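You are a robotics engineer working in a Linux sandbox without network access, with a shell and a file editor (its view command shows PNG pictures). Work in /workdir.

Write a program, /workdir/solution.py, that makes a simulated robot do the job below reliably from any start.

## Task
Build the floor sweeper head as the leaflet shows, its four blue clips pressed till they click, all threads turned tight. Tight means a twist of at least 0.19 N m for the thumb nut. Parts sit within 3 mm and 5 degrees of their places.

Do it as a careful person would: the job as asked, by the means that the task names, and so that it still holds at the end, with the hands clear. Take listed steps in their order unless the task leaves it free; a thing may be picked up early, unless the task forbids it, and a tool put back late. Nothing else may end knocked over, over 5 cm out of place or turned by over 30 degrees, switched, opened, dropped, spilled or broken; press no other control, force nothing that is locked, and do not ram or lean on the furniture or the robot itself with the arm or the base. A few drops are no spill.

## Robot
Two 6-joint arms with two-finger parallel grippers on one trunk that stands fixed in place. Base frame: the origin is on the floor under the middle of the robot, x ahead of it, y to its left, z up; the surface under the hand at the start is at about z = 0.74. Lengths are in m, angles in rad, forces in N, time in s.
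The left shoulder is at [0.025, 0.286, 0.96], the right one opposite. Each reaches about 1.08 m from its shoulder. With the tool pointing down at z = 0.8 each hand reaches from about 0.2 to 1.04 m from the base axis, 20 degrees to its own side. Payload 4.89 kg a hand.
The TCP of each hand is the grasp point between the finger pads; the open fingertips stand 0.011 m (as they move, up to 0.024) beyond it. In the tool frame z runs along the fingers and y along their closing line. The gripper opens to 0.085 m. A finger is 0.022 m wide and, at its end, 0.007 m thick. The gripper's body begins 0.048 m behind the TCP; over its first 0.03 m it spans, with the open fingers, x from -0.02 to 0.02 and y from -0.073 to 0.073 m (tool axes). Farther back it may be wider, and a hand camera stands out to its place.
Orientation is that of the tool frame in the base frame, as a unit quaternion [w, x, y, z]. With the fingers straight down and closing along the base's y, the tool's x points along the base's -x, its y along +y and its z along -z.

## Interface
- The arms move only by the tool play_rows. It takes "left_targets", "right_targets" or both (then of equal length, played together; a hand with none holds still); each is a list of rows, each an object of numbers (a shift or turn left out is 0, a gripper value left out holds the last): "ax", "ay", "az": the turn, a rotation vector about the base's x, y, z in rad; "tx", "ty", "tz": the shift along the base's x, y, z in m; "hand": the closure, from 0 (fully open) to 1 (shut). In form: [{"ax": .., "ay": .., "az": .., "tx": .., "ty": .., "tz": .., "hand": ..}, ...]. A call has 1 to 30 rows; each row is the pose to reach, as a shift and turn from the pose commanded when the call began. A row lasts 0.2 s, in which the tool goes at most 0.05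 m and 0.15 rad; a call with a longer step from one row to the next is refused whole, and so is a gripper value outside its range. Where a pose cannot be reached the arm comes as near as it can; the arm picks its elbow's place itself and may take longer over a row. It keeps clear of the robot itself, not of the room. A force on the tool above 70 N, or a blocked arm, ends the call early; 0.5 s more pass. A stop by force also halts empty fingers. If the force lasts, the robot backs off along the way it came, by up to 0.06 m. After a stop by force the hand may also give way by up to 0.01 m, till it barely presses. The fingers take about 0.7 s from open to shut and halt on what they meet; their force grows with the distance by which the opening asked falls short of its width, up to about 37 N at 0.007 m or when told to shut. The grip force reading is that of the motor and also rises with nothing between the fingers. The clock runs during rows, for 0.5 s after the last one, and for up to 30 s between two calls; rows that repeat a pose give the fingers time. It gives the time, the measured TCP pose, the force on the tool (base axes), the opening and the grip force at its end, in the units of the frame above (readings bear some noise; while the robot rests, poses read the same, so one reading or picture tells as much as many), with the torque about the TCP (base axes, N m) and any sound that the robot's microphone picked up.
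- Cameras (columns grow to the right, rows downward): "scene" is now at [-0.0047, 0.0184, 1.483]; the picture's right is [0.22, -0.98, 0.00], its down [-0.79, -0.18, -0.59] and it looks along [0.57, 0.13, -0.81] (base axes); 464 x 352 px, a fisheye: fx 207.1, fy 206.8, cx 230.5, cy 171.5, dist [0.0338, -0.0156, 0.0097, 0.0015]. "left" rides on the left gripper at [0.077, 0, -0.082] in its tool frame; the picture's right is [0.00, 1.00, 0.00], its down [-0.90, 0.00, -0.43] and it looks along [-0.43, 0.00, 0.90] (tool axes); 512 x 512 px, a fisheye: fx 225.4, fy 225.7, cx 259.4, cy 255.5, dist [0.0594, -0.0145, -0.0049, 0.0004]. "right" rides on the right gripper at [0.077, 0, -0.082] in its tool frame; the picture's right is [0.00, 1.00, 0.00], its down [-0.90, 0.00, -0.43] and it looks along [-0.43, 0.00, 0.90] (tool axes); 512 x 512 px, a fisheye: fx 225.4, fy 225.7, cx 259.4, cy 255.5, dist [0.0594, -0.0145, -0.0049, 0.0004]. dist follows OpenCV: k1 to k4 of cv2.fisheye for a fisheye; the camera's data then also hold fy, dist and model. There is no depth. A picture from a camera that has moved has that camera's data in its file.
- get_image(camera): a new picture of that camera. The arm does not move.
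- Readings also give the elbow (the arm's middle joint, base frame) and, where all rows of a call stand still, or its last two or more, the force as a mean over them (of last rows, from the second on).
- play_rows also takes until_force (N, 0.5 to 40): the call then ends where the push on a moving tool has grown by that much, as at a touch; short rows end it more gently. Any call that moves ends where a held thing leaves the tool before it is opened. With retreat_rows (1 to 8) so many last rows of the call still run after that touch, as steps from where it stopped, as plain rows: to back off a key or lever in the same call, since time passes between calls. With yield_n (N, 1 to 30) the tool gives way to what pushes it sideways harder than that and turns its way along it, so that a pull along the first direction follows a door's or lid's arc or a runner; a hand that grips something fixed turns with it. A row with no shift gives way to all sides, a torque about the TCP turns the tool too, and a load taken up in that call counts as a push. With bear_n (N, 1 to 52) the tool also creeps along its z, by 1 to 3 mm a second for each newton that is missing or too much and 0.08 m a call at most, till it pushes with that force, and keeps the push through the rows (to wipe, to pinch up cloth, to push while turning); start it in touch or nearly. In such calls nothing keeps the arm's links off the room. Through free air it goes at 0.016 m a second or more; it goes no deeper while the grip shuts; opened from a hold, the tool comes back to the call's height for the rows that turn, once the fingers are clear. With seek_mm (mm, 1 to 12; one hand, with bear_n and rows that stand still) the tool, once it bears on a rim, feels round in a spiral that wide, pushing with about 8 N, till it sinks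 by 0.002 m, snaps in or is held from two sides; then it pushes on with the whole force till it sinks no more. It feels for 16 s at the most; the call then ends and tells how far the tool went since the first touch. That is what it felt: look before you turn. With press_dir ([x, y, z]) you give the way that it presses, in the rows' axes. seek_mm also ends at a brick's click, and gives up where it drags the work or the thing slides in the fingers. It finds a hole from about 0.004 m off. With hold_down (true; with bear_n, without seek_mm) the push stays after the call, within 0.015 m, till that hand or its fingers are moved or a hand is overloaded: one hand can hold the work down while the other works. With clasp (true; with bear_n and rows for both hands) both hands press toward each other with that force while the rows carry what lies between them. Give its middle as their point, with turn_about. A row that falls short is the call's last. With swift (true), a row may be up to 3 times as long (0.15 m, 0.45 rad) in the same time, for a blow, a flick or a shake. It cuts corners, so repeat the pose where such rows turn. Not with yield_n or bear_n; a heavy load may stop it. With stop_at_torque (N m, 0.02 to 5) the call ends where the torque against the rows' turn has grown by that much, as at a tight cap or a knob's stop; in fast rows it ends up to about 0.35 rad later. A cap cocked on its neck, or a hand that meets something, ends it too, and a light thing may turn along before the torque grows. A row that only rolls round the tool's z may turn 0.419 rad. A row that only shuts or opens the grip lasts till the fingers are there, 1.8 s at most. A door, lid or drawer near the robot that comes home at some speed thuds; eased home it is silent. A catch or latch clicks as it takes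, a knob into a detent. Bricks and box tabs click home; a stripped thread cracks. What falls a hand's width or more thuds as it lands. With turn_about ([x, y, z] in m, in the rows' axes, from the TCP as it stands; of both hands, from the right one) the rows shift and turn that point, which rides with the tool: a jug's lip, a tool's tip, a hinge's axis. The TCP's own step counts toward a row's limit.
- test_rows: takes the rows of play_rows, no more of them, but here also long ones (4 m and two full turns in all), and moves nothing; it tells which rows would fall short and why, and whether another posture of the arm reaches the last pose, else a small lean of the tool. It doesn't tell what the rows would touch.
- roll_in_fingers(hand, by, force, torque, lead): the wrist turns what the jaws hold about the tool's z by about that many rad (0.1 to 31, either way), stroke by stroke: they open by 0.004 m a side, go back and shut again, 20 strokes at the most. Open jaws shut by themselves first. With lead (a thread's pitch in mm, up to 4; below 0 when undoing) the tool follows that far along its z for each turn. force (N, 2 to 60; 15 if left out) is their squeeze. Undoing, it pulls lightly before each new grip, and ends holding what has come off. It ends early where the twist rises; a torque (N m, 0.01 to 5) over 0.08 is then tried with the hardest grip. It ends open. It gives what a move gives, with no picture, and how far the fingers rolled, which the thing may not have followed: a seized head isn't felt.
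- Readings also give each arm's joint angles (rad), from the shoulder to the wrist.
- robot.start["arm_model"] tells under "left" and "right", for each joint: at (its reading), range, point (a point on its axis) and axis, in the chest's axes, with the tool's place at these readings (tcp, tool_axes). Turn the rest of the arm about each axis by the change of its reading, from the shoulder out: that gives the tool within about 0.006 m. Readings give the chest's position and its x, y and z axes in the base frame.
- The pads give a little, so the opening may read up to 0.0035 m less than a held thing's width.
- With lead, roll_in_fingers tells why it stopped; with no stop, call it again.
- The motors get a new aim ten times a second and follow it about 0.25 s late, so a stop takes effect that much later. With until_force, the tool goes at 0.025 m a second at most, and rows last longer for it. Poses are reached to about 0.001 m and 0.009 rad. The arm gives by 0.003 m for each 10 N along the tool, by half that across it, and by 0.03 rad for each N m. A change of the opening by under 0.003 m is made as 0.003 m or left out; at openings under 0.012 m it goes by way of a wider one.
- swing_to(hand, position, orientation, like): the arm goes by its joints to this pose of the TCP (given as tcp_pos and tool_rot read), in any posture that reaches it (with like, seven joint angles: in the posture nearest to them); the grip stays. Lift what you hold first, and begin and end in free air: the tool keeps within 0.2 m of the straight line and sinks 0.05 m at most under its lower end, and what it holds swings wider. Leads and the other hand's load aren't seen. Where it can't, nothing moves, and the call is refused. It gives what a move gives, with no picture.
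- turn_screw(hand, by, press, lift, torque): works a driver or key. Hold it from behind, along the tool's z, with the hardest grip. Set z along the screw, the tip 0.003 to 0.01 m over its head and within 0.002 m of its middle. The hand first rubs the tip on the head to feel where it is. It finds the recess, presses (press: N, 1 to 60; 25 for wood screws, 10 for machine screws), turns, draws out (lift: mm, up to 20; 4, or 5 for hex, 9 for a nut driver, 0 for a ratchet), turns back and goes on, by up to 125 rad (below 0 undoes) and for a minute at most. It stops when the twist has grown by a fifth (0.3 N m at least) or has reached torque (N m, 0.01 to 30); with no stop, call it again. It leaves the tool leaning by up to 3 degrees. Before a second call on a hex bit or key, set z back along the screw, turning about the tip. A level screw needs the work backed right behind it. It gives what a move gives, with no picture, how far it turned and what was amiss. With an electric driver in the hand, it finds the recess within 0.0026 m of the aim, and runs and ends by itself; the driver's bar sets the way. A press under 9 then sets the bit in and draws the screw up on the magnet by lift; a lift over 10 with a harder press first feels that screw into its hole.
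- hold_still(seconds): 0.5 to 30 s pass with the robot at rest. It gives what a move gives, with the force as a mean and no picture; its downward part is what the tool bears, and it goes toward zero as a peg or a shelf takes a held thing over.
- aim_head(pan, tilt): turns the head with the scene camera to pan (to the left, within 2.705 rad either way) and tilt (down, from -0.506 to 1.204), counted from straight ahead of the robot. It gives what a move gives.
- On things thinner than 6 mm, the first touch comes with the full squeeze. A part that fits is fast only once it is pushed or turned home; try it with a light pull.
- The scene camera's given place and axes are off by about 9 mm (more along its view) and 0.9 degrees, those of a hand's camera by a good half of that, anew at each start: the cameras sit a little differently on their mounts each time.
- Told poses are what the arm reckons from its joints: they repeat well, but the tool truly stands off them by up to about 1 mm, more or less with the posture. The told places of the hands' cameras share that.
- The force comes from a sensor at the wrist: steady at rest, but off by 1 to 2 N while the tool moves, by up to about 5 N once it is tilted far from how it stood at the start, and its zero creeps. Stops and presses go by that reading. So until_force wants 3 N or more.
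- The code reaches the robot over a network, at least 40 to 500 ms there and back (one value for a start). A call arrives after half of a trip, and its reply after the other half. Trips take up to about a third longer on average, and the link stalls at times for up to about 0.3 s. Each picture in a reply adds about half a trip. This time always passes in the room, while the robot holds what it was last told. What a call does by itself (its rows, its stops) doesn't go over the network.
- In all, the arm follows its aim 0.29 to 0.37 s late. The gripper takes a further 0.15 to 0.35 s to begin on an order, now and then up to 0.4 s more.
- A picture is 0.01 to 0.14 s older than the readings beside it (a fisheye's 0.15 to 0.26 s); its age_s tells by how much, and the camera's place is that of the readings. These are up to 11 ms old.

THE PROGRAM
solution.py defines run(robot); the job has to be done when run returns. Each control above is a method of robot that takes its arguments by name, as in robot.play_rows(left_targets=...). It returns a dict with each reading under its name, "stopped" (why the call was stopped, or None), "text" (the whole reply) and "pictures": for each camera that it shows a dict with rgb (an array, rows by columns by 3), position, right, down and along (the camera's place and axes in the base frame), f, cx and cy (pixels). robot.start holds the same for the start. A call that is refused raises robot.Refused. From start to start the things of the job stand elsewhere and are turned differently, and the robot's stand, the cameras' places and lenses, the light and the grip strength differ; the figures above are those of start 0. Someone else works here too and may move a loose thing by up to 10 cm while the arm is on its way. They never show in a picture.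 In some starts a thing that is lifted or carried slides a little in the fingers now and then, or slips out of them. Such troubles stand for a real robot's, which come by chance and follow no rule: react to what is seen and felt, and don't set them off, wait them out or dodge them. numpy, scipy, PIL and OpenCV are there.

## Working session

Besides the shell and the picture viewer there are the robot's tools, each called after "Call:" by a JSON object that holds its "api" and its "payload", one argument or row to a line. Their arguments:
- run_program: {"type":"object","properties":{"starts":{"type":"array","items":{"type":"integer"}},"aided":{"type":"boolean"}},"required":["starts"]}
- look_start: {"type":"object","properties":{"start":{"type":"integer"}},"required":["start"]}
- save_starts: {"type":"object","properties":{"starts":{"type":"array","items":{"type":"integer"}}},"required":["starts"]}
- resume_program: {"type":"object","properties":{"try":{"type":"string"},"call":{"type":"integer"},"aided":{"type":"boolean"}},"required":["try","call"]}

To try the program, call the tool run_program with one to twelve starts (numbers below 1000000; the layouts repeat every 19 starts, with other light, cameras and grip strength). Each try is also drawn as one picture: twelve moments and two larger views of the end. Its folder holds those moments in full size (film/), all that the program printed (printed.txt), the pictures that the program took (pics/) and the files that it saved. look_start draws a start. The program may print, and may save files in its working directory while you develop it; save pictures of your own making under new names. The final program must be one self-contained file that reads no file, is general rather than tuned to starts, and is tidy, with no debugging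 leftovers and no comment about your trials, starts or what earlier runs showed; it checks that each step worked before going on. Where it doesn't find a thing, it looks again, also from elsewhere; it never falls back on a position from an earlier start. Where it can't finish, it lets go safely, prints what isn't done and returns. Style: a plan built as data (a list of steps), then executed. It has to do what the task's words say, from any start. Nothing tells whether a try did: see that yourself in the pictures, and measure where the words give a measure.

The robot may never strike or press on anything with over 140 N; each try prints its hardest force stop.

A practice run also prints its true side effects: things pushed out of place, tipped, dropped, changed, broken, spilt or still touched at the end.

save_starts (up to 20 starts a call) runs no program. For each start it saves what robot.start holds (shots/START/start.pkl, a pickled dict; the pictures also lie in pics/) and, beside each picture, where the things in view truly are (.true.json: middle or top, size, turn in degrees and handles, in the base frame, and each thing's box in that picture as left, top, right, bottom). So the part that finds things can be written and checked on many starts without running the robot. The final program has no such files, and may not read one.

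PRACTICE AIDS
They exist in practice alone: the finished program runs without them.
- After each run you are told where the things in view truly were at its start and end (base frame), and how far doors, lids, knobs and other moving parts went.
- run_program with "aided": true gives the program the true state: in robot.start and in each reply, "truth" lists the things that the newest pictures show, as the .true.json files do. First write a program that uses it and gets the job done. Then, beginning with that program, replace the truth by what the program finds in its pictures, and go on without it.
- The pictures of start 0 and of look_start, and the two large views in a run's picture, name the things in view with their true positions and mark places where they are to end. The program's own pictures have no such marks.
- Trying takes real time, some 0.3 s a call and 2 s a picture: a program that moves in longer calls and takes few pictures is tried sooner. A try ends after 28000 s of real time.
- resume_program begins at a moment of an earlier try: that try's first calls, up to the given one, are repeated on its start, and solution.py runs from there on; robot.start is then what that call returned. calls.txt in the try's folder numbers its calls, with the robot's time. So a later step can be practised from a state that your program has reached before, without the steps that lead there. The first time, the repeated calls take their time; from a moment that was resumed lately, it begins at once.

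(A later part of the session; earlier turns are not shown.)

```bash
cd /workdir && cat src/55_find.py
```

```text
# ---------------------------------------------------------------- finding loose parts

PILE = 125 * MM  # how high over the board a dropped part may lie
ANY_TURNS = Rotation.from_quat(np.random.default_rng(0).normal(size=(800, 4))).as_matrix()


def table_white(views, chassis):
    """The colour cast of the table in front of the board in these views."""
    points = place(chassis, level_grid((-0.2, -0.14), (-0.2, 0.2), TABLE_Z, 0.01).reshape(-1, 3))
    colours = [view.sample(view.rgb, view.project(points)[None])[0][view.clear(points)] for view in views]
    return np.median(np.vstack(colours), 0) / WHITE_LEVEL


@functools.lru_cache(maxsize=None)
def resting(kind, rest):
    """The pose that rests the kind on z = 0 with its middle on the z axis."""
    turn = pose(turn=rest)
    return shifted(turn, -np.r_[place(turn, kind.shape.middle)[:2], lowest([(kind.shape, turn)])])


def squared(shape, T):
    """The pose T with the shape lying flat on a face, if it all but does; a roller is taken to lie unrolled."""
    middle = place(T, shape.middle)
    if shape is ROLLER:
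        across = unit(np.cross(T[:3, 1], Z))
        T = pose(middle, np.column_stack([across, T[:3, 1], np.cross(across, T[:3, 1])])) @ pose(-shape.middle)
    axis = np.abs(T[2, :3]).argmax()
    turn = np.cross(T[:3, axis] * np.sign(T[2, axis]), Z)
    return about(middle, turn=turn) @ T if norm(turn) * shape.radius < MM else T


@functools.lru_cache(maxsize=None)
def probes(kind):
    """Points inside the kind's shape, and points beside it."""
    shape = kind.shape
    shell, count = max(8 * MM, 0.12 * shape.radius), int(80 + shape.radius / MM)
    cloud = np.random.default_rng(0).uniform(shape.low - shell, shape.high + shell, (20000, 3))
    distance = shape.distance(cloud)
    return cloud[distance < 0][:count], cloud[(distance > 3 * MM) & (distance < shell)][:3 * count // 2]


def placements(kind, grid, filled, cell, levels):
    """(score, pose) for the flat placements of the kind that match the filled voxels best, the best first."""
    rim = int((1.2 * kind.shape.radius + 12 * MM) / cell) + 1
    padded = np.pad(filled, ((rim, rim), (rim, rim), (0, 2 * rim)), constant_values=0.0)
    strides, values = np.array(padded.strides) // padded.itemsize, padded.ravel()
    spots = np.argwhere(ndimage.maximum_filter(filled.max(2), 3) > 0.25)
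    origins = ((spots + rim) @ strides[:2])[:, None]
    found = []
    for rest, level in itertools.product(kind.rests if len(spots) else (), levels):
        T = resting(kind, rest)
        sweep = np.pi if rest in (UPRIGHT, ON_HEAD) else 2 * np.pi
        for yaw in np.arange(0, sweep, min(15 * DEG, 1.5 * cell / kind.shape.radius)):
            inside, beside = (place(pose(turn=Z * yaw) @ T, points) for points in probes(kind))
            inner, outer = (np.round((points + Z * (level - grid[0, 0, 0, 2])) / cell).astype(int)
                            for points in (inside, beside[beside[:, 2] > 0]))
            inner[:, 2], outer[:, 2] = inner[:, 2].clip(0), outer[:, 2].clip(0)
            scores = values[origins + inner @ strides].mean(1)
            good = np.flatnonzero(scores > 0.1)
            if len(good):
                scores = scores[good] - 0.6 * values[origins[good] + outer @ strides].mean(1)
                x, y, _ = grid[(*spots[good[scores.argmax()]], 0)]
                found.append((scores.max(), pose((x, y, level), Z * yaw) @ T))
    return sorted(found, key=lambda item: -item[0])


def distinct(shape, poses, apart, most):
    """The first of the poses at which the shape stands out so far from where it is at all earlier ones."""
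    kept = []
    for T in poses:
        if len(kept) < most and all(shape.distance(place(inverse(P) @ T, shape.corners)).max() > apart for P in kept):
            kept.append(T)
    return kept


class Outline:
    """The patch that a part makes in a view: `own` marks its pixels, `possible` all those that it may cover."""

    def __init__(self, view, own, possible, depth):
        self.view, self.depth = view, depth
        rim = np.argwhere(own & ~ndimage.binary_erosion(own))[:, ::-1]
        self.rim = rim[::len(rim) // 120 + 1]
        self.nearest = ndimage.distance_transform_edt(~possible, return_distances=False, return_indices=True)[::-1]

    def pulls(self, points):
        """What draws a part's edge points into the patch and out to its rim: points, slopes and lengths in pixels."""
        pixels, slopes = self.view.project_with_slopes(points)
        cells = np.clip(np.round(pixels), 0, len(self.depth) - 1).astype(int)
        columns, rows = cells.T
        seen = np.flatnonzero(norm(points - self.view.eye) < self.depth[rows, columns] + 3 * MM)
        closest = cKDTree(pixels).query(self.rim)[1]
        gaps = np.vstack([(self.nearest[:, rows, columns].T - cells)[seen], self.rim - pixels[closest]])
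        index = np.r_[seen, closest]
        return points[index], np.einsum("kij,kj->ki", slopes[index], unit(gaps)), norm(gaps)


def fit_outlines(outlines, shape, T):
    """Moves the pose T, from far off, till the shape covers the outlines; gives the misfit and the pose."""
    samples, damping = shape.points[::len(shape.points) // 200 + 1], firmness(3 * MM, 3 * MM / shape.radius)
    for scale in (16, 12, 12, 8, 8, 6, 6, 4, 4, 3, 3, 2, 2):
        pulls = [outline.pulls(place(T, samples)) for outline in outlines]
        points, slopes, gaps = (np.concatenate(each) for each in zip(*pulls))
        middle = place(T, shape.middle)
        rows, weights = np.hstack([slopes, np.cross(points - middle, slopes)]), 1 / (1 + (gaps / scale) ** 2)
        step = 1.5 * np.linalg.solve((rows.T * weights) @ rows + damping, (rows.T * weights) @ gaps)
        T = about(middle, step[:3], step[3:]) @ T
    return np.log1p((gaps / 2) ** 2).sum(), T


def fit_part(views, kind, guesses, others, prior):
    """The best fit of a part's edges: from the guesses, slid lengthwise, shaken if it lies aslant, or turned over."""
    shape = kind.shape
    middle = place(guesses[0], shape.middle)
    others = [(solid, T) for solid, T in others if solid.distance(place(inverse(T), middle)[None])[0] < 0.15]

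    def best(starts, reaches=(5, 4, 3, 2, 1.5, 1.5)):
        fits = [fit_edges(views, shape, T, prior, others, reaches) for T in starts]
        LAST.append(sorted([(round(f.evidence), round(f.support, 2), int(np.abs(f.pose[2, :3]).argmax() * np.sign(f.pose[2,2]+0.5))) for f in fits])[::-1])  # DEV
        return max(fits, key=lambda fit: fit.evidence)

    fit, size = best(guesses), shape.high - shape.low
    for axis in np.eye(3)[size > 0.1]:
        slid = best([fit.pose @ pose(axis * far * MM) for far in range(-55, 56, 5)], (2.5,))
        fit = best([fit.pose, slid.pose])
    for shakes in np.random.default_rng(0).normal(size=(3, 16, 6)) * np.repeat((1, 1 / shape.radius), 3) * 4 * MM:
        if 0.22 < fit.support < 0.5 and np.abs(fit.pose[2, :3]).max() < np.cos(6 * DEG):
            fit = best([fit.pose] + [fit.pose @ about(shape.middle, shake[:3], shake[3:]) for shake in shakes])
    turns = [about(shape.middle, turn=turn * np.pi / 2) for turn in (0 * X, X, 2 * X, -X, Y, -Y)]
    twins = [fit.pose @ turn for turn in turns if np.allclose(np.abs(turn[:3, :3]) @ size, size, atol=4.5 * MM)]
    return best(twins) if len(kind.rests) > 1 else fit


def fit_held(view, thing, tool):
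    """The best fit of a part in the fingers. It may have sunk between the pads and, if long, have tipped; but the
    camera sees a comb edge-on, which tells neither."""
    shape, axes, pads = thing.kind.shape, tool[:3, :3], place(tool, 20 * MM * Z)
    deep = thing.kind is not ROLLER_COMB
    long = deep and shape.radius > 50 * MM
    shift = np.array([0.5 + 0.5 * long, 0.3, 0.3]) + 1.7 * deep * np.abs(axes[2]) * (1, 0, 1)
    play = np.linalg.inv(firmness(shift * MM, np.array([0.3, 0.4 + 0.6 * long, 0.3]) * DEG))
    fits = []
    for sink, tip in itertools.product((0, -3, 3, 6, 9) if deep else (0,), (0, -4, 4, -8, 8) if long else (0,)):
        T = about(pads, -sink * MM * Z, axes[:, 1] * tip * DEG) @ thing.pose
        spread = np.block([[axes, np.cross(axes.T, T[:3, 3] - pads).T], [np.zeros((3, 3)), axes]])
        fit = fit_edges([view], shape, T, np.linalg.inv(spread @ play @ spread.T), (), (4, 3, 2, 1.5, 1.5))
        fits.append((fit.support * fit.count * (1 - abs(sink) / 40) * (0.8 if tip else 1), fit))
    return max(fits, key=lambda item: item[0])[1]


Sighting = collections.namedtuple("Sighting", "thing quality weight")


class Search:
    """Finds parts in a set of views, each against what is already known to be there."""

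    def __init__(self, views, bench, *without):
        self.views, self.board, self.leaflet = views, bench.board, bench.leaflet
        self.solids = [self.leaflet, (HOLDERS, self.board)]
        self.depths = [view.depth(self.solids) for view in views]
        self.explained = [np.zeros(view.rgb.shape[:2], bool) for view in views]
        self.backdrops = [self.backdrop(view) for view in views]
        for thing in bench.things(*without):
            self.add(thing)

    def backdrop(self, view):
        """Where the picture shows the leaflet, or the even white of the table, softly shaded at most."""
        light = view.shades[1]
        board = cv2.erode((view.depth([(BOARD, self.board)]) < 1).astype(np.uint8), np.ones((5, 5)))
        white = ((view.shades[0] == PALETTE.index(WHITE)) & (light > 0.5)).astype(np.float32)
        white = cv2.erode(white, np.ones((3, 3)))
        smooth = cv2.GaussianBlur(light * white, (0, 0), 3) / (cv2.GaussianBlur(white, (0, 0), 3) + 1e-6)
        rough = cv2.GaussianBlur(np.abs(light / (smooth + 1e-6) - 1) * white, (0, 0), 2)
        return (board == 0) & (light > 0.5) & (rough < 0.02) | (view.depth([self.leaflet], 4 * MM) < 1)

    def add(self, thing):
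        self.solids.append(thing.solid)
        for view, depth, explained in zip(self.views, self.depths, self.explained):
            own = view.depth([thing.solid], 1.5 * MM)
            explained[own < depth - 8 * MM] = False
            explained |= (own < np.minimum(1, depth + 8 * MM)) & view.shows(thing.kind)
            np.minimum(depth, own, out=depth)

    def votes(self, kind, i):
        """For each pixel of a view: 1 where it may show a new part of the kind, -1 where it cannot, else 0."""
        new = self.views[i].shows(kind) & ~self.explained[i] & ~(self.backdrops[i] & (kind.colour == WHITE))
        return np.where(self.views[i].shows(kind, 0.55), new, -1).astype(np.float32)

    def filled(self, kind, voxels):
        """For each voxel, how far the views that see it agree that it has the kind's colour, from -1 to 1."""
        total, weights = 0.0, 0.3
        flat = voxels.reshape(len(voxels), -1, 3)
        for i, view in enumerate(self.views):
            if norm(flat[::4, ::4] - view.eye).min() < 0.42:
                pixels, distance = view.project(flat), norm(flat - view.eye)
                weight = view.sample(view.open_area, pixels) * (distance < view.sample(self.depths[i], pixels))
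                weight *= (0.25 / distance) ** 3
                total, weights = total + weight * view.sample(self.votes(kind, i), pixels), weights + weight
        return np.broadcast_to(total / weights, flat.shape[:2]).reshape(voxels.shape[:-1])

    def match(self, kind, poses):
        """For each pose, how well the kind's colour fills the part there and stays out of its surroundings."""
        inside, beside = (self.filled(kind, np.array([place(T, points) for T in poses])) for points in probes(kind))
        return inside.mean(1) - 0.6 * beside.mean(1)

    def voxels(self, x, y, z, cell):
        heights = self.board[2, 3] + np.arange(*z, cell)
        return np.stack([level_grid(x, y, height, cell) for height in heights], 2)

    def best_views(self, shape, T):
        """The indices of the nearest views that show the shape at T."""
        middle, outline = place(T, shape.middle), place(T, shape.points[::9])
        merits = [view.clear(outline, self.solids).mean() / norm(view.eye - middle) ** 2 for view in self.views]
        return [i for i in np.argsort(merits)[::-1][:4] if merits[i] > 0.15 * max(merits)]

    def patches(self, kind, x, y, top):
        """Ranges of x and y round the patches of the kind's colour, up to this height over the board."""
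        cell = 5 * MM
        grid = level_grid(x, y, self.board[2, 3], cell)
        layers = (self.filled(kind, grid + Z * height) for height in np.arange(TABLE_Z + 7 * MM, top, 2 * cell))
        hits = functools.reduce(np.maximum, layers) > 0.25
        labels, _ = ndimage.label(ndimage.binary_dilation(hits, iterations=2))
        rim = np.array([-0.3, 0.3]) * kind.shape.radius
        return [(grid[piece][[0, -1], 0, 0] + rim, grid[piece][0, [0, -1], 1] + rim)
                for piece in ndimage.find_objects(labels) if hits[piece].sum() * cell >= kind.shape.radius]

    def fit_from(self, kind, guesses, prior):
        views = [self.views[i] for i in self.best_views(kind.shape, guesses[0])]
        return fit_part(views, kind, guesses, self.solids, prior)

    def lying_flat(self, kind, x, y):
        """Fits of a part that lies flat on the table or the board, for the likeliest spots within the ranges."""
        shape, cell = kind.shape, 6 * MM if kind is SWEEPER_HOOD else 2.5 * MM
        top = max(highest([(shape, resting(kind, rest))]) for rest in kind.rests)
        grid = self.voxels(x, y, (TABLE_Z + MM, top + 9 * MM), cell)
        filled = self.filled(kind, grid).copy()
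        for _ in range(3):
            ranked = placements(kind, grid, filled, cell, self.board[2, 3] + np.array([TABLE_Z, 0]))
            if not ranked or ranked[0][0] < 0.45:
                return
            best, first = ranked[0]
            near = [T for score, T in ranked if score > 0.7 * best
                    and norm(place(T, shape.middle) - place(first, shape.middle)) < 0.6 * shape.radius + 5 * MM]
            guesses = [T for axis in np.vstack([np.eye(3), -np.eye(3)])
                       for T in distinct(shape, [T for T in near if T[2, :3] @ axis > 0.5], 3 * MM, 5)]
            yield self.fit_from(kind, [first] + guesses, firmness((5 * MM, 5 * MM, MM), (2 * DEG, 2 * DEG, 8 * DEG)))
            filled[shape.distance(place(inverse(first), grid.reshape(-1, 3))).reshape(filled.shape) < 2 * cell] = 0

    def lying_anyhow(self, kind, x, y):
        """Fits of a part in any pose, for the largest lumps of its colour within the ranges."""
        shape, cell = kind.shape, 7 * MM if kind is SWEEPER_HOOD else 4 * MM
        grid = self.voxels(x, y, (TABLE_Z + 2 * MM, PILE + shape.radius / 2), cell)
        labels, _ = ndimage.label(self.filled(kind, grid) > 0.45)
        sizes = np.bincount(labels.ravel())[1:]
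        for lump in np.argsort(-sizes)[:3]:
            cloud = grid[labels == lump + 1]
            if len(cloud) * cell ** 3 < 0.15 * np.prod(shape.high - shape.low) / 2:
                return
            starts = [pose(cloud.mean(0), turn) @ pose(-shape.middle) for turn in ANY_TURNS]
            starts = [starts[i] for i in np.argsort(-self.match(kind, starts))[:24]]
            outlines = [self.outline(kind, i, cloud) for i in self.best_views(shape, starts[0])]
            if outlines:
                rough = sorted((fit_outlines(outlines, shape, T) for T in starts), key=lambda fit: fit[0])
                yield self.fit_from(kind, distinct(shape, [T for _, T in rough], 2 * MM, 8), firmness(4 * MM, 8 * DEG))

    def outline(self, kind, i, cloud):
        view, votes = self.views[i], self.votes(kind, i)
        pieces, _ = ndimage.label(ndimage.binary_opening((votes > 0) & (view.open_area > 0), np.ones((3, 3))))
        columns, rows = np.clip(view.project(cloud), 0, len(pieces) - 1).astype(int).T
        own = np.isin(pieces, pieces[rows, columns]) & (pieces > 0)
        return Outline(view, own, (votes >= 0) | (view.open_area == 0), self.depths[i])

    def likely(self, kind, fits):
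        """The first of the fits that colours and edges bear out and that rests on what is there, in a list."""
        for fit in fits:
            thing, match = Thing(kind, squared(kind.shape, fit.pose)), self.match(kind, [fit.pose])[0]
            LOG.append((kind.name, round(float(match), 2), LAST[-1][:3], thing.pose, round(fit.support, 2)))  # DEV
            table, board = (TABLE, self.board), (BOARD, self.board)
            sinks = clearance([thing.solid], [table] + self.solids[2:] * (not kind.hollow)) < -3 * MM
            floats = clearance([thing.solid], [table, board] + self.solids) > 6 * MM
            if not sinks and not floats and fit.support > 0.3 and match * fit.support > 0.22:
                return [Sighting(thing, match * fit.support, match * fit.evidence)]
        return []

    def sightings(self, kind, x, y, anyhow):
        """The likeliest part within the ranges, in a list."""
        found = self.likely(kind, self.lying_flat(kind, x, y))
        if found and found[0].quality > (0.45 if anyhow else 0.28):
            return found
        found += self.likely(kind, self.lying_anyhow(kind, x, y)) if anyhow else []
        return sorted(found, key=lambda sighting: sighting.weight)[-1:] if anyhow else []

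    def find(self, kind, number, x, y, anyhow=False):
        """Up to number parts of the kind within the ranges of x and y; they count as known from then on."""
        patches = self.patches(kind, x, y, PILE if anyhow else 19 * MM)
        sightings, found = [self.sightings(kind, *patch, anyhow) for patch in patches], []
        while len(found) < number and any(sightings):
            found.append(max(sum(sightings, []), key=lambda sighting: sighting.quality).thing)
            self.add(found[-1])
            for i, patch in enumerate(patches if len(found) < number else ()):
                if any(norm(one.thing.middle - found[-1].middle) < 2 * kind.shape.radius for one in sightings[i]):
                    sightings[i] = self.sightings(kind, *patch, anyhow)
        return found

    def around(self, kind, spot, reach, guess=None):
        """The part of the kind within reach of the spot, in any pose, or None; guess is where it was last seen."""
        span = np.array([-1, 1]) * (reach + kind.shape.radius)
        found = [] if guess is None else self.likely(kind, [self.fit_from(kind, [guess], firmness(3 * MM, 4 * DEG))])
        for patch in self.patches(kind, spot[0] + span, spot[1] + span, PILE):
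            found += self.sightings(kind, *patch, anyhow=not any(one.quality > 0.45 for one in found))
        return max(found, key=lambda sighting: sighting.weight).thing if found else None
LOG = []  # DEV
LAST = []  # DEV
```

```bash
cd /workdir && cat src/60_plan.py src/65_steps.py
```

```text
# ---------------------------------------------------------------- what stands on the bench, and how to grip it

class Bench:
    """The board, the chassis, the parts fitted to it (by step) and the loose ones, as far as they are known."""

    def __init__(self, board):
        self.board, self.chassis, self.leaflet = board, Thing(BASE, board), (LEAFLET_ROOM, board)
        self.fitted, self.loose = {}, []
        self.inspected = None  # the arm and the thing that it has just looked at
        self.doubts = []  # tool poses at which a grip has failed
        self.reviewed = False  # whether the fitted parts have been looked over since the last one went on
        self.dropped = set()  # the kinds of part of which one has slipped from the fingers since then

    def things(self, *without):
        return [thing for thing in (self.chassis, *self.fitted.values(), *self.loose) if thing not in without]

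    def solids(self, *without):
        fixtures = [(shape, self.board) for shape in (TABLE, BOARD, HOLDERS)] + [self.leaflet]
        return fixtures + [thing.solid for thing in self.things(*without)]

    def missing(self, kind):
        return kind.number - sum(thing.kind is kind for thing in self.things())

    def strays(self):
        """The loose things that lie on the chassis or reach over it."""
        return [thing for thing in self.loose if clearance([thing.solid], [(HOOD, self.chassis.pose)]) < -2 * MM
                or np.abs(place(inverse(self.chassis.pose), thing.middle)[:2]).max() < 0.1]

    def exposed(self):
        """The steps whose parts lie loose in their seats, with nothing fitted over them."""
        return [step for step, thing in self.fitted.items() if not step.finish and not step.covers
                and not covered(thing, [other.solid for other in self.fitted.values() if other is not thing])]

    def remove(self, thing):
        self.loose = [other for other in self.loose if other is not thing]
        self.fitted = {step: other for step, other in self.fitted.items() if other is not thing}

    def seat(self, step, yaw=0.0, height=0.0):
        return self.chassis.pose @ pose(np.array(step.seat) * MM + Z * height, Z * yaw)

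    def fit(self, step, thing):
        self.remove(thing)
        self.fitted[step], self.doubts, self.reviewed = Thing(step.kind, self.seat(step)), [], False

    def correct(self, chassis):
        """Takes the chassis, with all that is fitted to it, to stand level at this pose."""
        self.chassis.pose = pose(chassis[:3, 3], heading(chassis) * Z)
        for step, thing in self.fitted.items():
            thing.pose = self.seat(step)

    @property
    def free_height(self):
        """The height above which nothing stands but the leaflet, even if a dropped part lies on top of the rest."""
        unseen = max((kind.shape.radius for kind in self.dropped if self.missing(kind)), default=0.0)
        return highest([thing.solid for thing in self.things()]) + 13 * MM + 0.6 * unseen


def covered(thing, solids):
    """Whether one of the solids keeps the thing from rising."""
    lifted = [(thing.kind.shape, shifted(thing.pose, Z * rise * MM)) for rise in (4, 6, 15, 30)]
    return not thing.kind.hollow and clearance(lifted, solids) < -2 * MM


@dataclass(eq=False)
class Grasp:
    """The tool's pose in the frame of a kind of part, the width between the fingers, what speaks against it, and
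    how far the part may sway as they shut."""
    kind: Kind
    tool: np.ndarray
    width: float
    cost: float
    sway: float = 0.0

    @property
    def opening(self):
        return max(self.width + 4 * MM, 12 * MM)

    def own_room(self):
        return self.room(np.eye(4), [(self.kind.shape, np.eye(4))])

    @property
    def bites(self):
        """Whether the part reaches well up on both pads."""
        pad = level_grid((-8, 9), (4, 21), 0, 1).reshape(-1, 3)[:, [0, 2, 1]] * (MM, 0, -MM) + tip_reach(self.width) * Z
        sides = (place(self.tool, pad + side * (self.width / 2 - MM) * Y) for side in (1, -1))
        return all(self.kind.shape.distance(points).min() < 0 for points in sides)

    def rests(self):
        """The rests in which the part can be taken up or set down by this grasp, the most upright first."""
        both = {tuple(sign * angle for angle in rest) for rest in self.kind.rests for sign in (1, -1)}
        tools = {rest: resting(self.kind, rest) @ self.tool for rest in sorted(sorted(both), key=norm)}
        return [rest for rest, T in tools.items()
                if slant(T) < 52 * DEG and abs(T[2, 1]) < 0.05 and self.floor_room(rest) > MM and self.own_room > MM]

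    def floor_room(self, rest):
        return lowest([(gripper(self.opening), resting(self.kind, rest) @ self.tool)])

    def room(self, T, solids):
        """The clearance of the slightly opened gripper when it takes this grasp of a part at T."""
        return clearance([(gripper(self.opening), T @ self.tool)], solids, 5 * MM)


@functools.lru_cache(maxsize=None)
def grasps(kind):
    """Every way of gripping the kind at its sites, from all round the closing line and at a few depths."""
    found = []
    for rank, (line, point, width) in enumerate(kind.sites):
        line, point, width = np.array(line, float), np.array(point) * MM, width * MM
        first = -Z if abs(line @ Z) < 0.5 else X
        for angle, side, back in itertools.product(np.arange(0, 360, 10) * DEG, (1, -1), (0, 2, 4, 6)):
            along = Rotation.from_rotvec(line * angle).apply(first)
            axes = np.column_stack([np.cross(side * line, along), side * line, along])
            tool = pose(point - along * (tip_reach(width) + (back - 2.5) * MM), axes)
            found.append(Grasp(kind, tool, width, 0.1 * rank + back))
    return [grasp for grasp in found if grasp.bites]


def pinches(thing):
    """Grasps of whatever of the thing stands out as it lies, be there faces for the pads or not."""
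    shape, up, found = thing.kind.shape, thing.pose[2, :3], []
    cloud = np.random.default_rng(0).uniform(shape.low, shape.high, (20000, 3))
    cloud = np.vstack([cloud[shape.distance(cloud) < 0], shape.points])
    for axis, side, lean in itertools.product(np.eye(3)[np.abs(up) < 0.9], (1, -1), (0, -25, 25)):
        line = side * unit(np.cross(axis, up))
        along = Rotation.from_rotvec(line * lean * DEG).apply(-up)
        axes = np.column_stack([np.cross(line, along), line, along])
        x, y, z = (cloud @ axes).T
        for off, depth in itertools.product(np.arange(-84, 85, 7) * MM, np.array([4, 6, 9, 13, 20]) * MM):
            near = np.abs(x - x.mean() - off) < 12.5 * MM
            if x.min() - 5 * MM < x.mean() + off < x.max() + 5 * MM:
                tip = z[near].min() + depth
                caught, firm = y[near & (z < tip + MM)], y[near & (z < tip - 3 * MM)]
                width, middle = np.ptp(caught), (caught.min() + caught.max()) / 2
                cost = (width - np.ptp(firm)) / (2 * MM) + abs(off) / (30 * MM) + 12 * MM / depth + abs(lean) / 25
                if width < 60 * MM:
                    tool = pose(axes @ (x.mean() + off, middle, tip - tip_reach(width)), axes)
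                    found.append(Grasp(thing.kind, tool, width, cost, sway=25 * MM))
    return found


def slant(T):
    """The angle between the tool's fingers and straight down."""
    return np.pi - tilt(T)


def fitting_grasps(kind, steepest=1 * DEG):
    """The grasps from above that can put the kind on its seat."""
    return [grasp for grasp in grasps(kind) if slant(grasp.tool) < steepest and grasp.own_room > MM]


def crowding(gap):
    """What it costs to have so little clearance."""
    return np.interp(gap / MM, (0.0, 0.5, 1.5, 3.0, 5.0), (np.inf, 6.0, 1.5, 0.5, 0.0))


def strain(arm, *poses):
    """What it costs the arm to take these poses, and others a hand's breadth above them."""
    joints = [arm.linkage.joints(shifted(T, Z * rise)) for T in poses for rise in (0, 0.1)]
    if any(j is None for j in joints) or min(arm.side * T[1, 3] for T in poses) < -0.25:
        return np.inf
    return max(0.3 * abs(j[5]) + 2 * max(0.0, 0.7 - j[2]) + max(0.0, abs(j[4] - np.pi / 2) - 0.6) for j in joints)


# ---------------------------------------------------------------- choosing the next move

DETOUR = 6.0


@dataclass
class Move:
    """An arm takes a thing by a grasp. It may hand it to the other arm, which takes a second grasp of it at a
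    meeting pose. Then the thing goes on its seat, turned by yaw, or else to a place on the board."""
    cost: float
    arm: Arm
    thing: Thing
    grasp: Grasp
    yaw: float = 0.0
    place: np.ndarray = None
    second: Grasp = None
    meeting: np.ndarray = None


def cheapest(moves):
    return min((move for move in moves if move and np.isfinite(move.cost)), key=lambda move: move.cost, default=None)


def takings(bench, arms, thing, choices, solids):
    """The moves by which an arm can take the thing where it lies with one of these grasps, the cheapest first."""
    moves, burden = [], 3 * DETOUR * covered(thing, solids[5:])
    for grasp in choices:
        T = thing.pose @ grasp.tool
        if slant(T) > 56 * DEG or abs(T[2, 1]) > 0.65 or grasp.own_room < MM:
            continue
        extras = [strain(arm, T) - 1.5 * arm.side * (T[1, 3] - bench.board[1, 3]) - 2 * (bench.inspected == (arm, thing))
                  for arm in arms]
        if np.isfinite(min(extras)):
            doubt = sum(np.abs(between(T, failed) / np.repeat((4 * MM, 15 * DEG), 3)).max() < 1 for failed in bench.doubts)
            cost = grasp.cost + crowding(grasp.room(thing.pose, solids)) + 4 * doubt + 8 * T[2, 1] ** 2
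            moves += [Move(cost + burden + extra, arm, thing, grasp) for arm, extra in zip(arms, extras)]
    return sorted((move for move in moves if np.isfinite(move.cost)), key=lambda move: move.cost)


def seating(bench, arm, grasp, step, solids):
    """The cost and the yaw of the best way round in which the arm can seat a part that it holds by this grasp."""
    options = [(np.inf, 0.0)]
    for yaw in np.arange(step.ways) * 2 * np.pi / step.ways:
        target = bench.seat(step, yaw, (step.drop + step.proud) * MM)
        cost = strain(arm, target @ grasp.tool) + 6 * slant(grasp.tool)
        if np.isfinite(cost):
            options.append((cost + crowding(grasp.room(target, solids)), yaw))
    return min(options)


def direct_move(bench, arms, thing, step, solids):
    """The best way of taking the thing straight to the step's seat, if it is of the kind for it."""
    best = None
    for steepest in (1 * DEG, 31 * DEG) if thing.kind is step.kind else ():
        for move in takings(bench, arms, thing, fitting_grasps(thing.kind, steepest), solids):
            if best is None or move.cost < best.cost:
                more, yaw = seating(bench, move.arm, move.grasp, step, solids)
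                best = cheapest([best, replace(move, cost=move.cost + more, yaw=yaw)])
        if best:
            break
    return best


def meeting(giver, first, second):
    """The cost and the part's pose at which the two hands best hold it by these grasps, each from its own side."""
    across, centre = unit(first.tool[:3, 2] - second.tool[:3, 2]), (first.tool[:3, 3] + second.tool[:3, 3]) / 2
    options = [(np.inf, None)]
    for yaw in np.array([0, -20, 20, -40, 40]) * DEG:
        line = -giver.side * np.array([-np.sin(yaw), np.cos(yaw), 0])
        lined_up = Rotation.align_vectors([line], [across])[0]
        for spin, x in itertools.product(np.arange(0, 360, 15) * DEG, (0.48, 0.6)):
            turn = (Rotation.from_rotvec(line * spin) * lined_up).as_matrix()
            T = pose(np.array([x, 0.0, 1.02]) - turn @ centre, turn)
            giving, taking = T @ first.tool, T @ second.tool
            steepest = max(slant(giving), slant(taking))
            if steepest < 95 * DEG:
                cost = strain(giver, giving, backed(giving, 0.1)) + steepest
                if np.isfinite(cost):
                    options.append((cost + strain(giver.partner, taking, backed(taking, 0.1)), T))
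    return min(options, key=lambda option: option[0])


def handover_move(bench, arms, thing, step, solids):
    """The best way of getting a long thing that lies on its side or head to its seat, by way of the other hand."""
    if thing.kind is not step.kind or thing.kind.shape.radius < 50 * MM or tilt(thing.pose) < 45 * DEG:
        return None
    seats = {(arm, grasp): seating(bench, arm.partner, grasp, step, solids)
             for arm in arms for grasp in fitting_grasps(thing.kind) if grasp.cost < 2}
    pairs = []
    for move in takings(bench, arms, thing, grasps(thing.kind), solids):
        lean = 3 * slant(thing.pose @ move.grasp.tool)
        pairs += [replace(move, cost=DETOUR + move.cost + lean + second.cost + cost, second=second, yaw=yaw)
                  for (arm, second), (cost, yaw) in seats.items() if arm is move.arm and np.isfinite(cost)]
    found = []
    for move in sorted(pairs, key=lambda move: move.cost)[:400]:
        apart = clearance(*([(gripper(grasp.opening + 8 * MM), grasp.tool)] for grasp in (move.grasp, move.second)))
        if apart > 10 * MM and len(found) < 8:
            cost, T = meeting(move.arm, move.grasp, move.second)
            found += [replace(move, cost=move.cost + cost / 2, meeting=T)] * bool(np.isfinite(cost))
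    return cheapest(found)


@functools.lru_cache(maxsize=None)
def righting_grasps(kind, rest):
    """The grasps by which a part can be taken from this rest and set down more nearly upright."""
    return [grasp for grasp in grasps(kind) if rest in grasp.rests and norm(rest) > norm(grasp.rests[0])]


def free_place(bench, arm, grasp, rest, solids):
    """A pose on the board, with room all round, at which the arm can set a part down in this rest and right it."""
    shape, onward = grasp.kind.shape, righting_grasps(grasp.kind, rest)
    spots = level_grid((-0.08, 0.19), (-0.39, 0.4), 0.0, 0.03).reshape(-1, 3)
    points = place(bench.board, spots + 3 * MM * Z)
    free = np.min([solid.distance(place(inverse(T), points)) for solid, T in solids[2:]], 0)
    merit = np.minimum(free, shape.radius + 0.05) - 0.06 * norm(spots - (-0.03, 0.15 * arm.side, 0))
    for spot in spots[np.argsort(-merit)[:30]]:
        turned = [pose(spot, Z * yaw) @ resting(grasp.kind, rest) for yaw in np.arange(0, 360, 30) * DEG]
        on_board = [bench.board @ T for T in turned
                    if BOARD.distance(place(T, shape.corners) * (1, 1, 0) - 5 * MM * Z).max() < -4 * MM]
        options = [(strain(arm, T @ grasp.tool) + strain(arm, T @ then.tool), T, then)
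                   for T in on_board for then in onward[::len(onward) // 8 + 1] or [grasp]]
        for cost, T, then in sorted(options, key=lambda option: option[0])[:12]:
            if np.isfinite(cost) and clearance([(shape, T)], solids[2:]) > 12 * MM:
                if all(one.room(T, solids[2:]) > 4 * MM and one.room(T, solids[:2]) > MM for one in (grasp, then)):
                    return T
    return None


def side_move(bench, arms, thing, solids):
    """The best way of setting the thing down at a free place, as nearly upright as one grasp can get it."""
    options = []
    for move in takings(bench, arms, thing, [grasp for grasp in grasps(thing.kind) if grasp.rests], solids):
        rest = move.grasp.rests[0]
        lean = max(slant(T @ move.grasp.tool) for T in (thing.pose, resting(thing.kind, rest)))
        floor = crowding(move.grasp.floor_room(rest) - 0.5 * MM)
        options.append((norm(rest), DETOUR + move.cost + floor + lean, move, rest))
    for _, same in itertools.groupby(sorted(options, key=lambda option: option[:2]), lambda option: option[0]):
        for _, cost, move, rest in list(same)[:6]:
            spot = free_place(bench, move.arm, move.grasp, rest, solids)
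            if spot is not None:
                return replace(move, cost=cost, place=spot)
    return None


def snatch_move(bench, arms, thing, solids):
    """The best way of pinching a thing that offers no proper grasp, and setting it down at a free place."""
    rest = tuple(Rotation.from_matrix(thing.pose[:3, :3]).as_rotvec())
    for move in takings(bench, arms, thing, pinches(thing), solids)[:6]:
        spot = free_place(bench, move.arm, move.grasp, rest, solids)
        if spot is not None:
            return replace(move, cost=5 * DETOUR + move.cost, place=spot)
    return None


def own_move(bench, arms, thing, step, solids):
    """The best move of the thing itself: to its seat, by one hand or two, or else to a better place and rest."""
    move = direct_move(bench, arms, thing, step, solids) or handover_move(bench, arms, thing, step, solids)
    if move is None or move.cost > DETOUR + 2 and move.second is None:
        aside = side_move(bench, arms, thing, solids)
        onward = aside and direct_move(bench, arms, Thing(thing.kind, aside.place), step, solids)
        move = cheapest([move, aside and replace(aside, cost=aside.cost + (onward.cost if onward else DETOUR))])
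    return move


def clearing_move(bench, arms, thing, step):
    """The best way of taking a neighbour away that hampers the thing."""
    movable = bench.loose + [bench.fitted[done] for done in bench.exposed()]
    gaps = {other: clearance([thing.solid], [other.solid], 0.05) for other in movable if other is not thing}
    moves = []
    for other in sorted((other for other in gaps if gaps[other] < 0.045), key=gaps.get)[:3]:
        onward = own_move(bench, arms, thing, step, bench.solids(thing, other))
        aside = (onward or gaps[other] < 10 * MM) and side_move(bench, arms, other, bench.solids(other))
        if aside:
            more = (onward.cost if onward else 6 * DETOUR + gaps[other] / MM) + DETOUR * (other not in bench.loose)
            moves.append(replace(aside, cost=aside.cost + more))
    return cheapest(moves)


def next_move(bench, arms, step):
    """The best move toward doing the step; what lies on the chassis comes first."""
    strays = bench.strays()
    things = [thing for thing in strays or bench.loose if thing.kind is step.kind]
    ways = [(0.0, lambda thing: direct_move(bench, arms, thing, step, bench.solids(thing))),
            (DETOUR + 2, lambda thing: own_move(bench, arms, thing, step, bench.solids(thing))),
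            (DETOUR + 2, lambda thing: clearing_move(bench, arms, thing, step)),
            (5 * DETOUR, lambda thing: snatch_move(bench, arms, thing, bench.solids(thing)))]
    move = None
    for good_enough, way in ways:
        if move is None or move.cost > good_enough:
            move = cheapest([move, *map(way, things or strays)])
    return move


# ---------------------------------------------------------------- the plan

@dataclass(eq=False)
class Step:
    """One part to be fitted. All in mm: seat is its place in the chassis's frame; entry is how far above the seat it
    first meets what takes it, drop how far above the seat it is let go, and proud how far above the seat it comes
    to rest before its finish. It fits in so many ways round, and it may cover what was fitted before."""
    kind: Kind
    seat: tuple
    entry: float
    drop: float = 0.0
    proud: float = 0.0
    finish: str = None
    ways: int = 2
    covers: bool = False

    def __str__(self):
        return f"{self.kind.name} at x {self.seat[0]:g}, y {self.seat[1]:g} mm on the chassis"


CORNERS = [(x, y) for x in (27.25, -27.25) for y in (80, -80)]
PLAN = ([Step(BEARING_BLOCK, (x, y, 4), entry=10) for x, y in CORNERS]
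        + [Step(BRUSH_ROLLER, (x, 0, 1.4), entry=14) for x in (27.25, -27.25)]
        + [Step(BEARING_CLIP, (x, y, 23.3), entry=7, proud=1.2, finish="click") for x, y in CORNERS]
        + [Step(ROLLER_COMB, (x, 0, 4), entry=10, drop=6.5) for x in (53.3, -53.3)]
        + [Step(DUST_BOX, (x, 0, 4), entry=9) for x in (78.85, -78.85)]
        + [Step(SWEEPER_HOOD, (0, 0, 4.3), entry=78, covers=True), Step(POLE_BRACKET, (0, 0, 61.5), entry=21)]
        + [Step(THUMB_NUT, (0, y, 69.7), entry=13, proud=6.3, finish="screw", ways=8) for y in (55, -55)])

CLICK_FORCES = (28, 36)  # N
TIGHT = 0.28  # N m
MOST_TROUBLES, MOST_MOVES = 8, 24  # for each step
```

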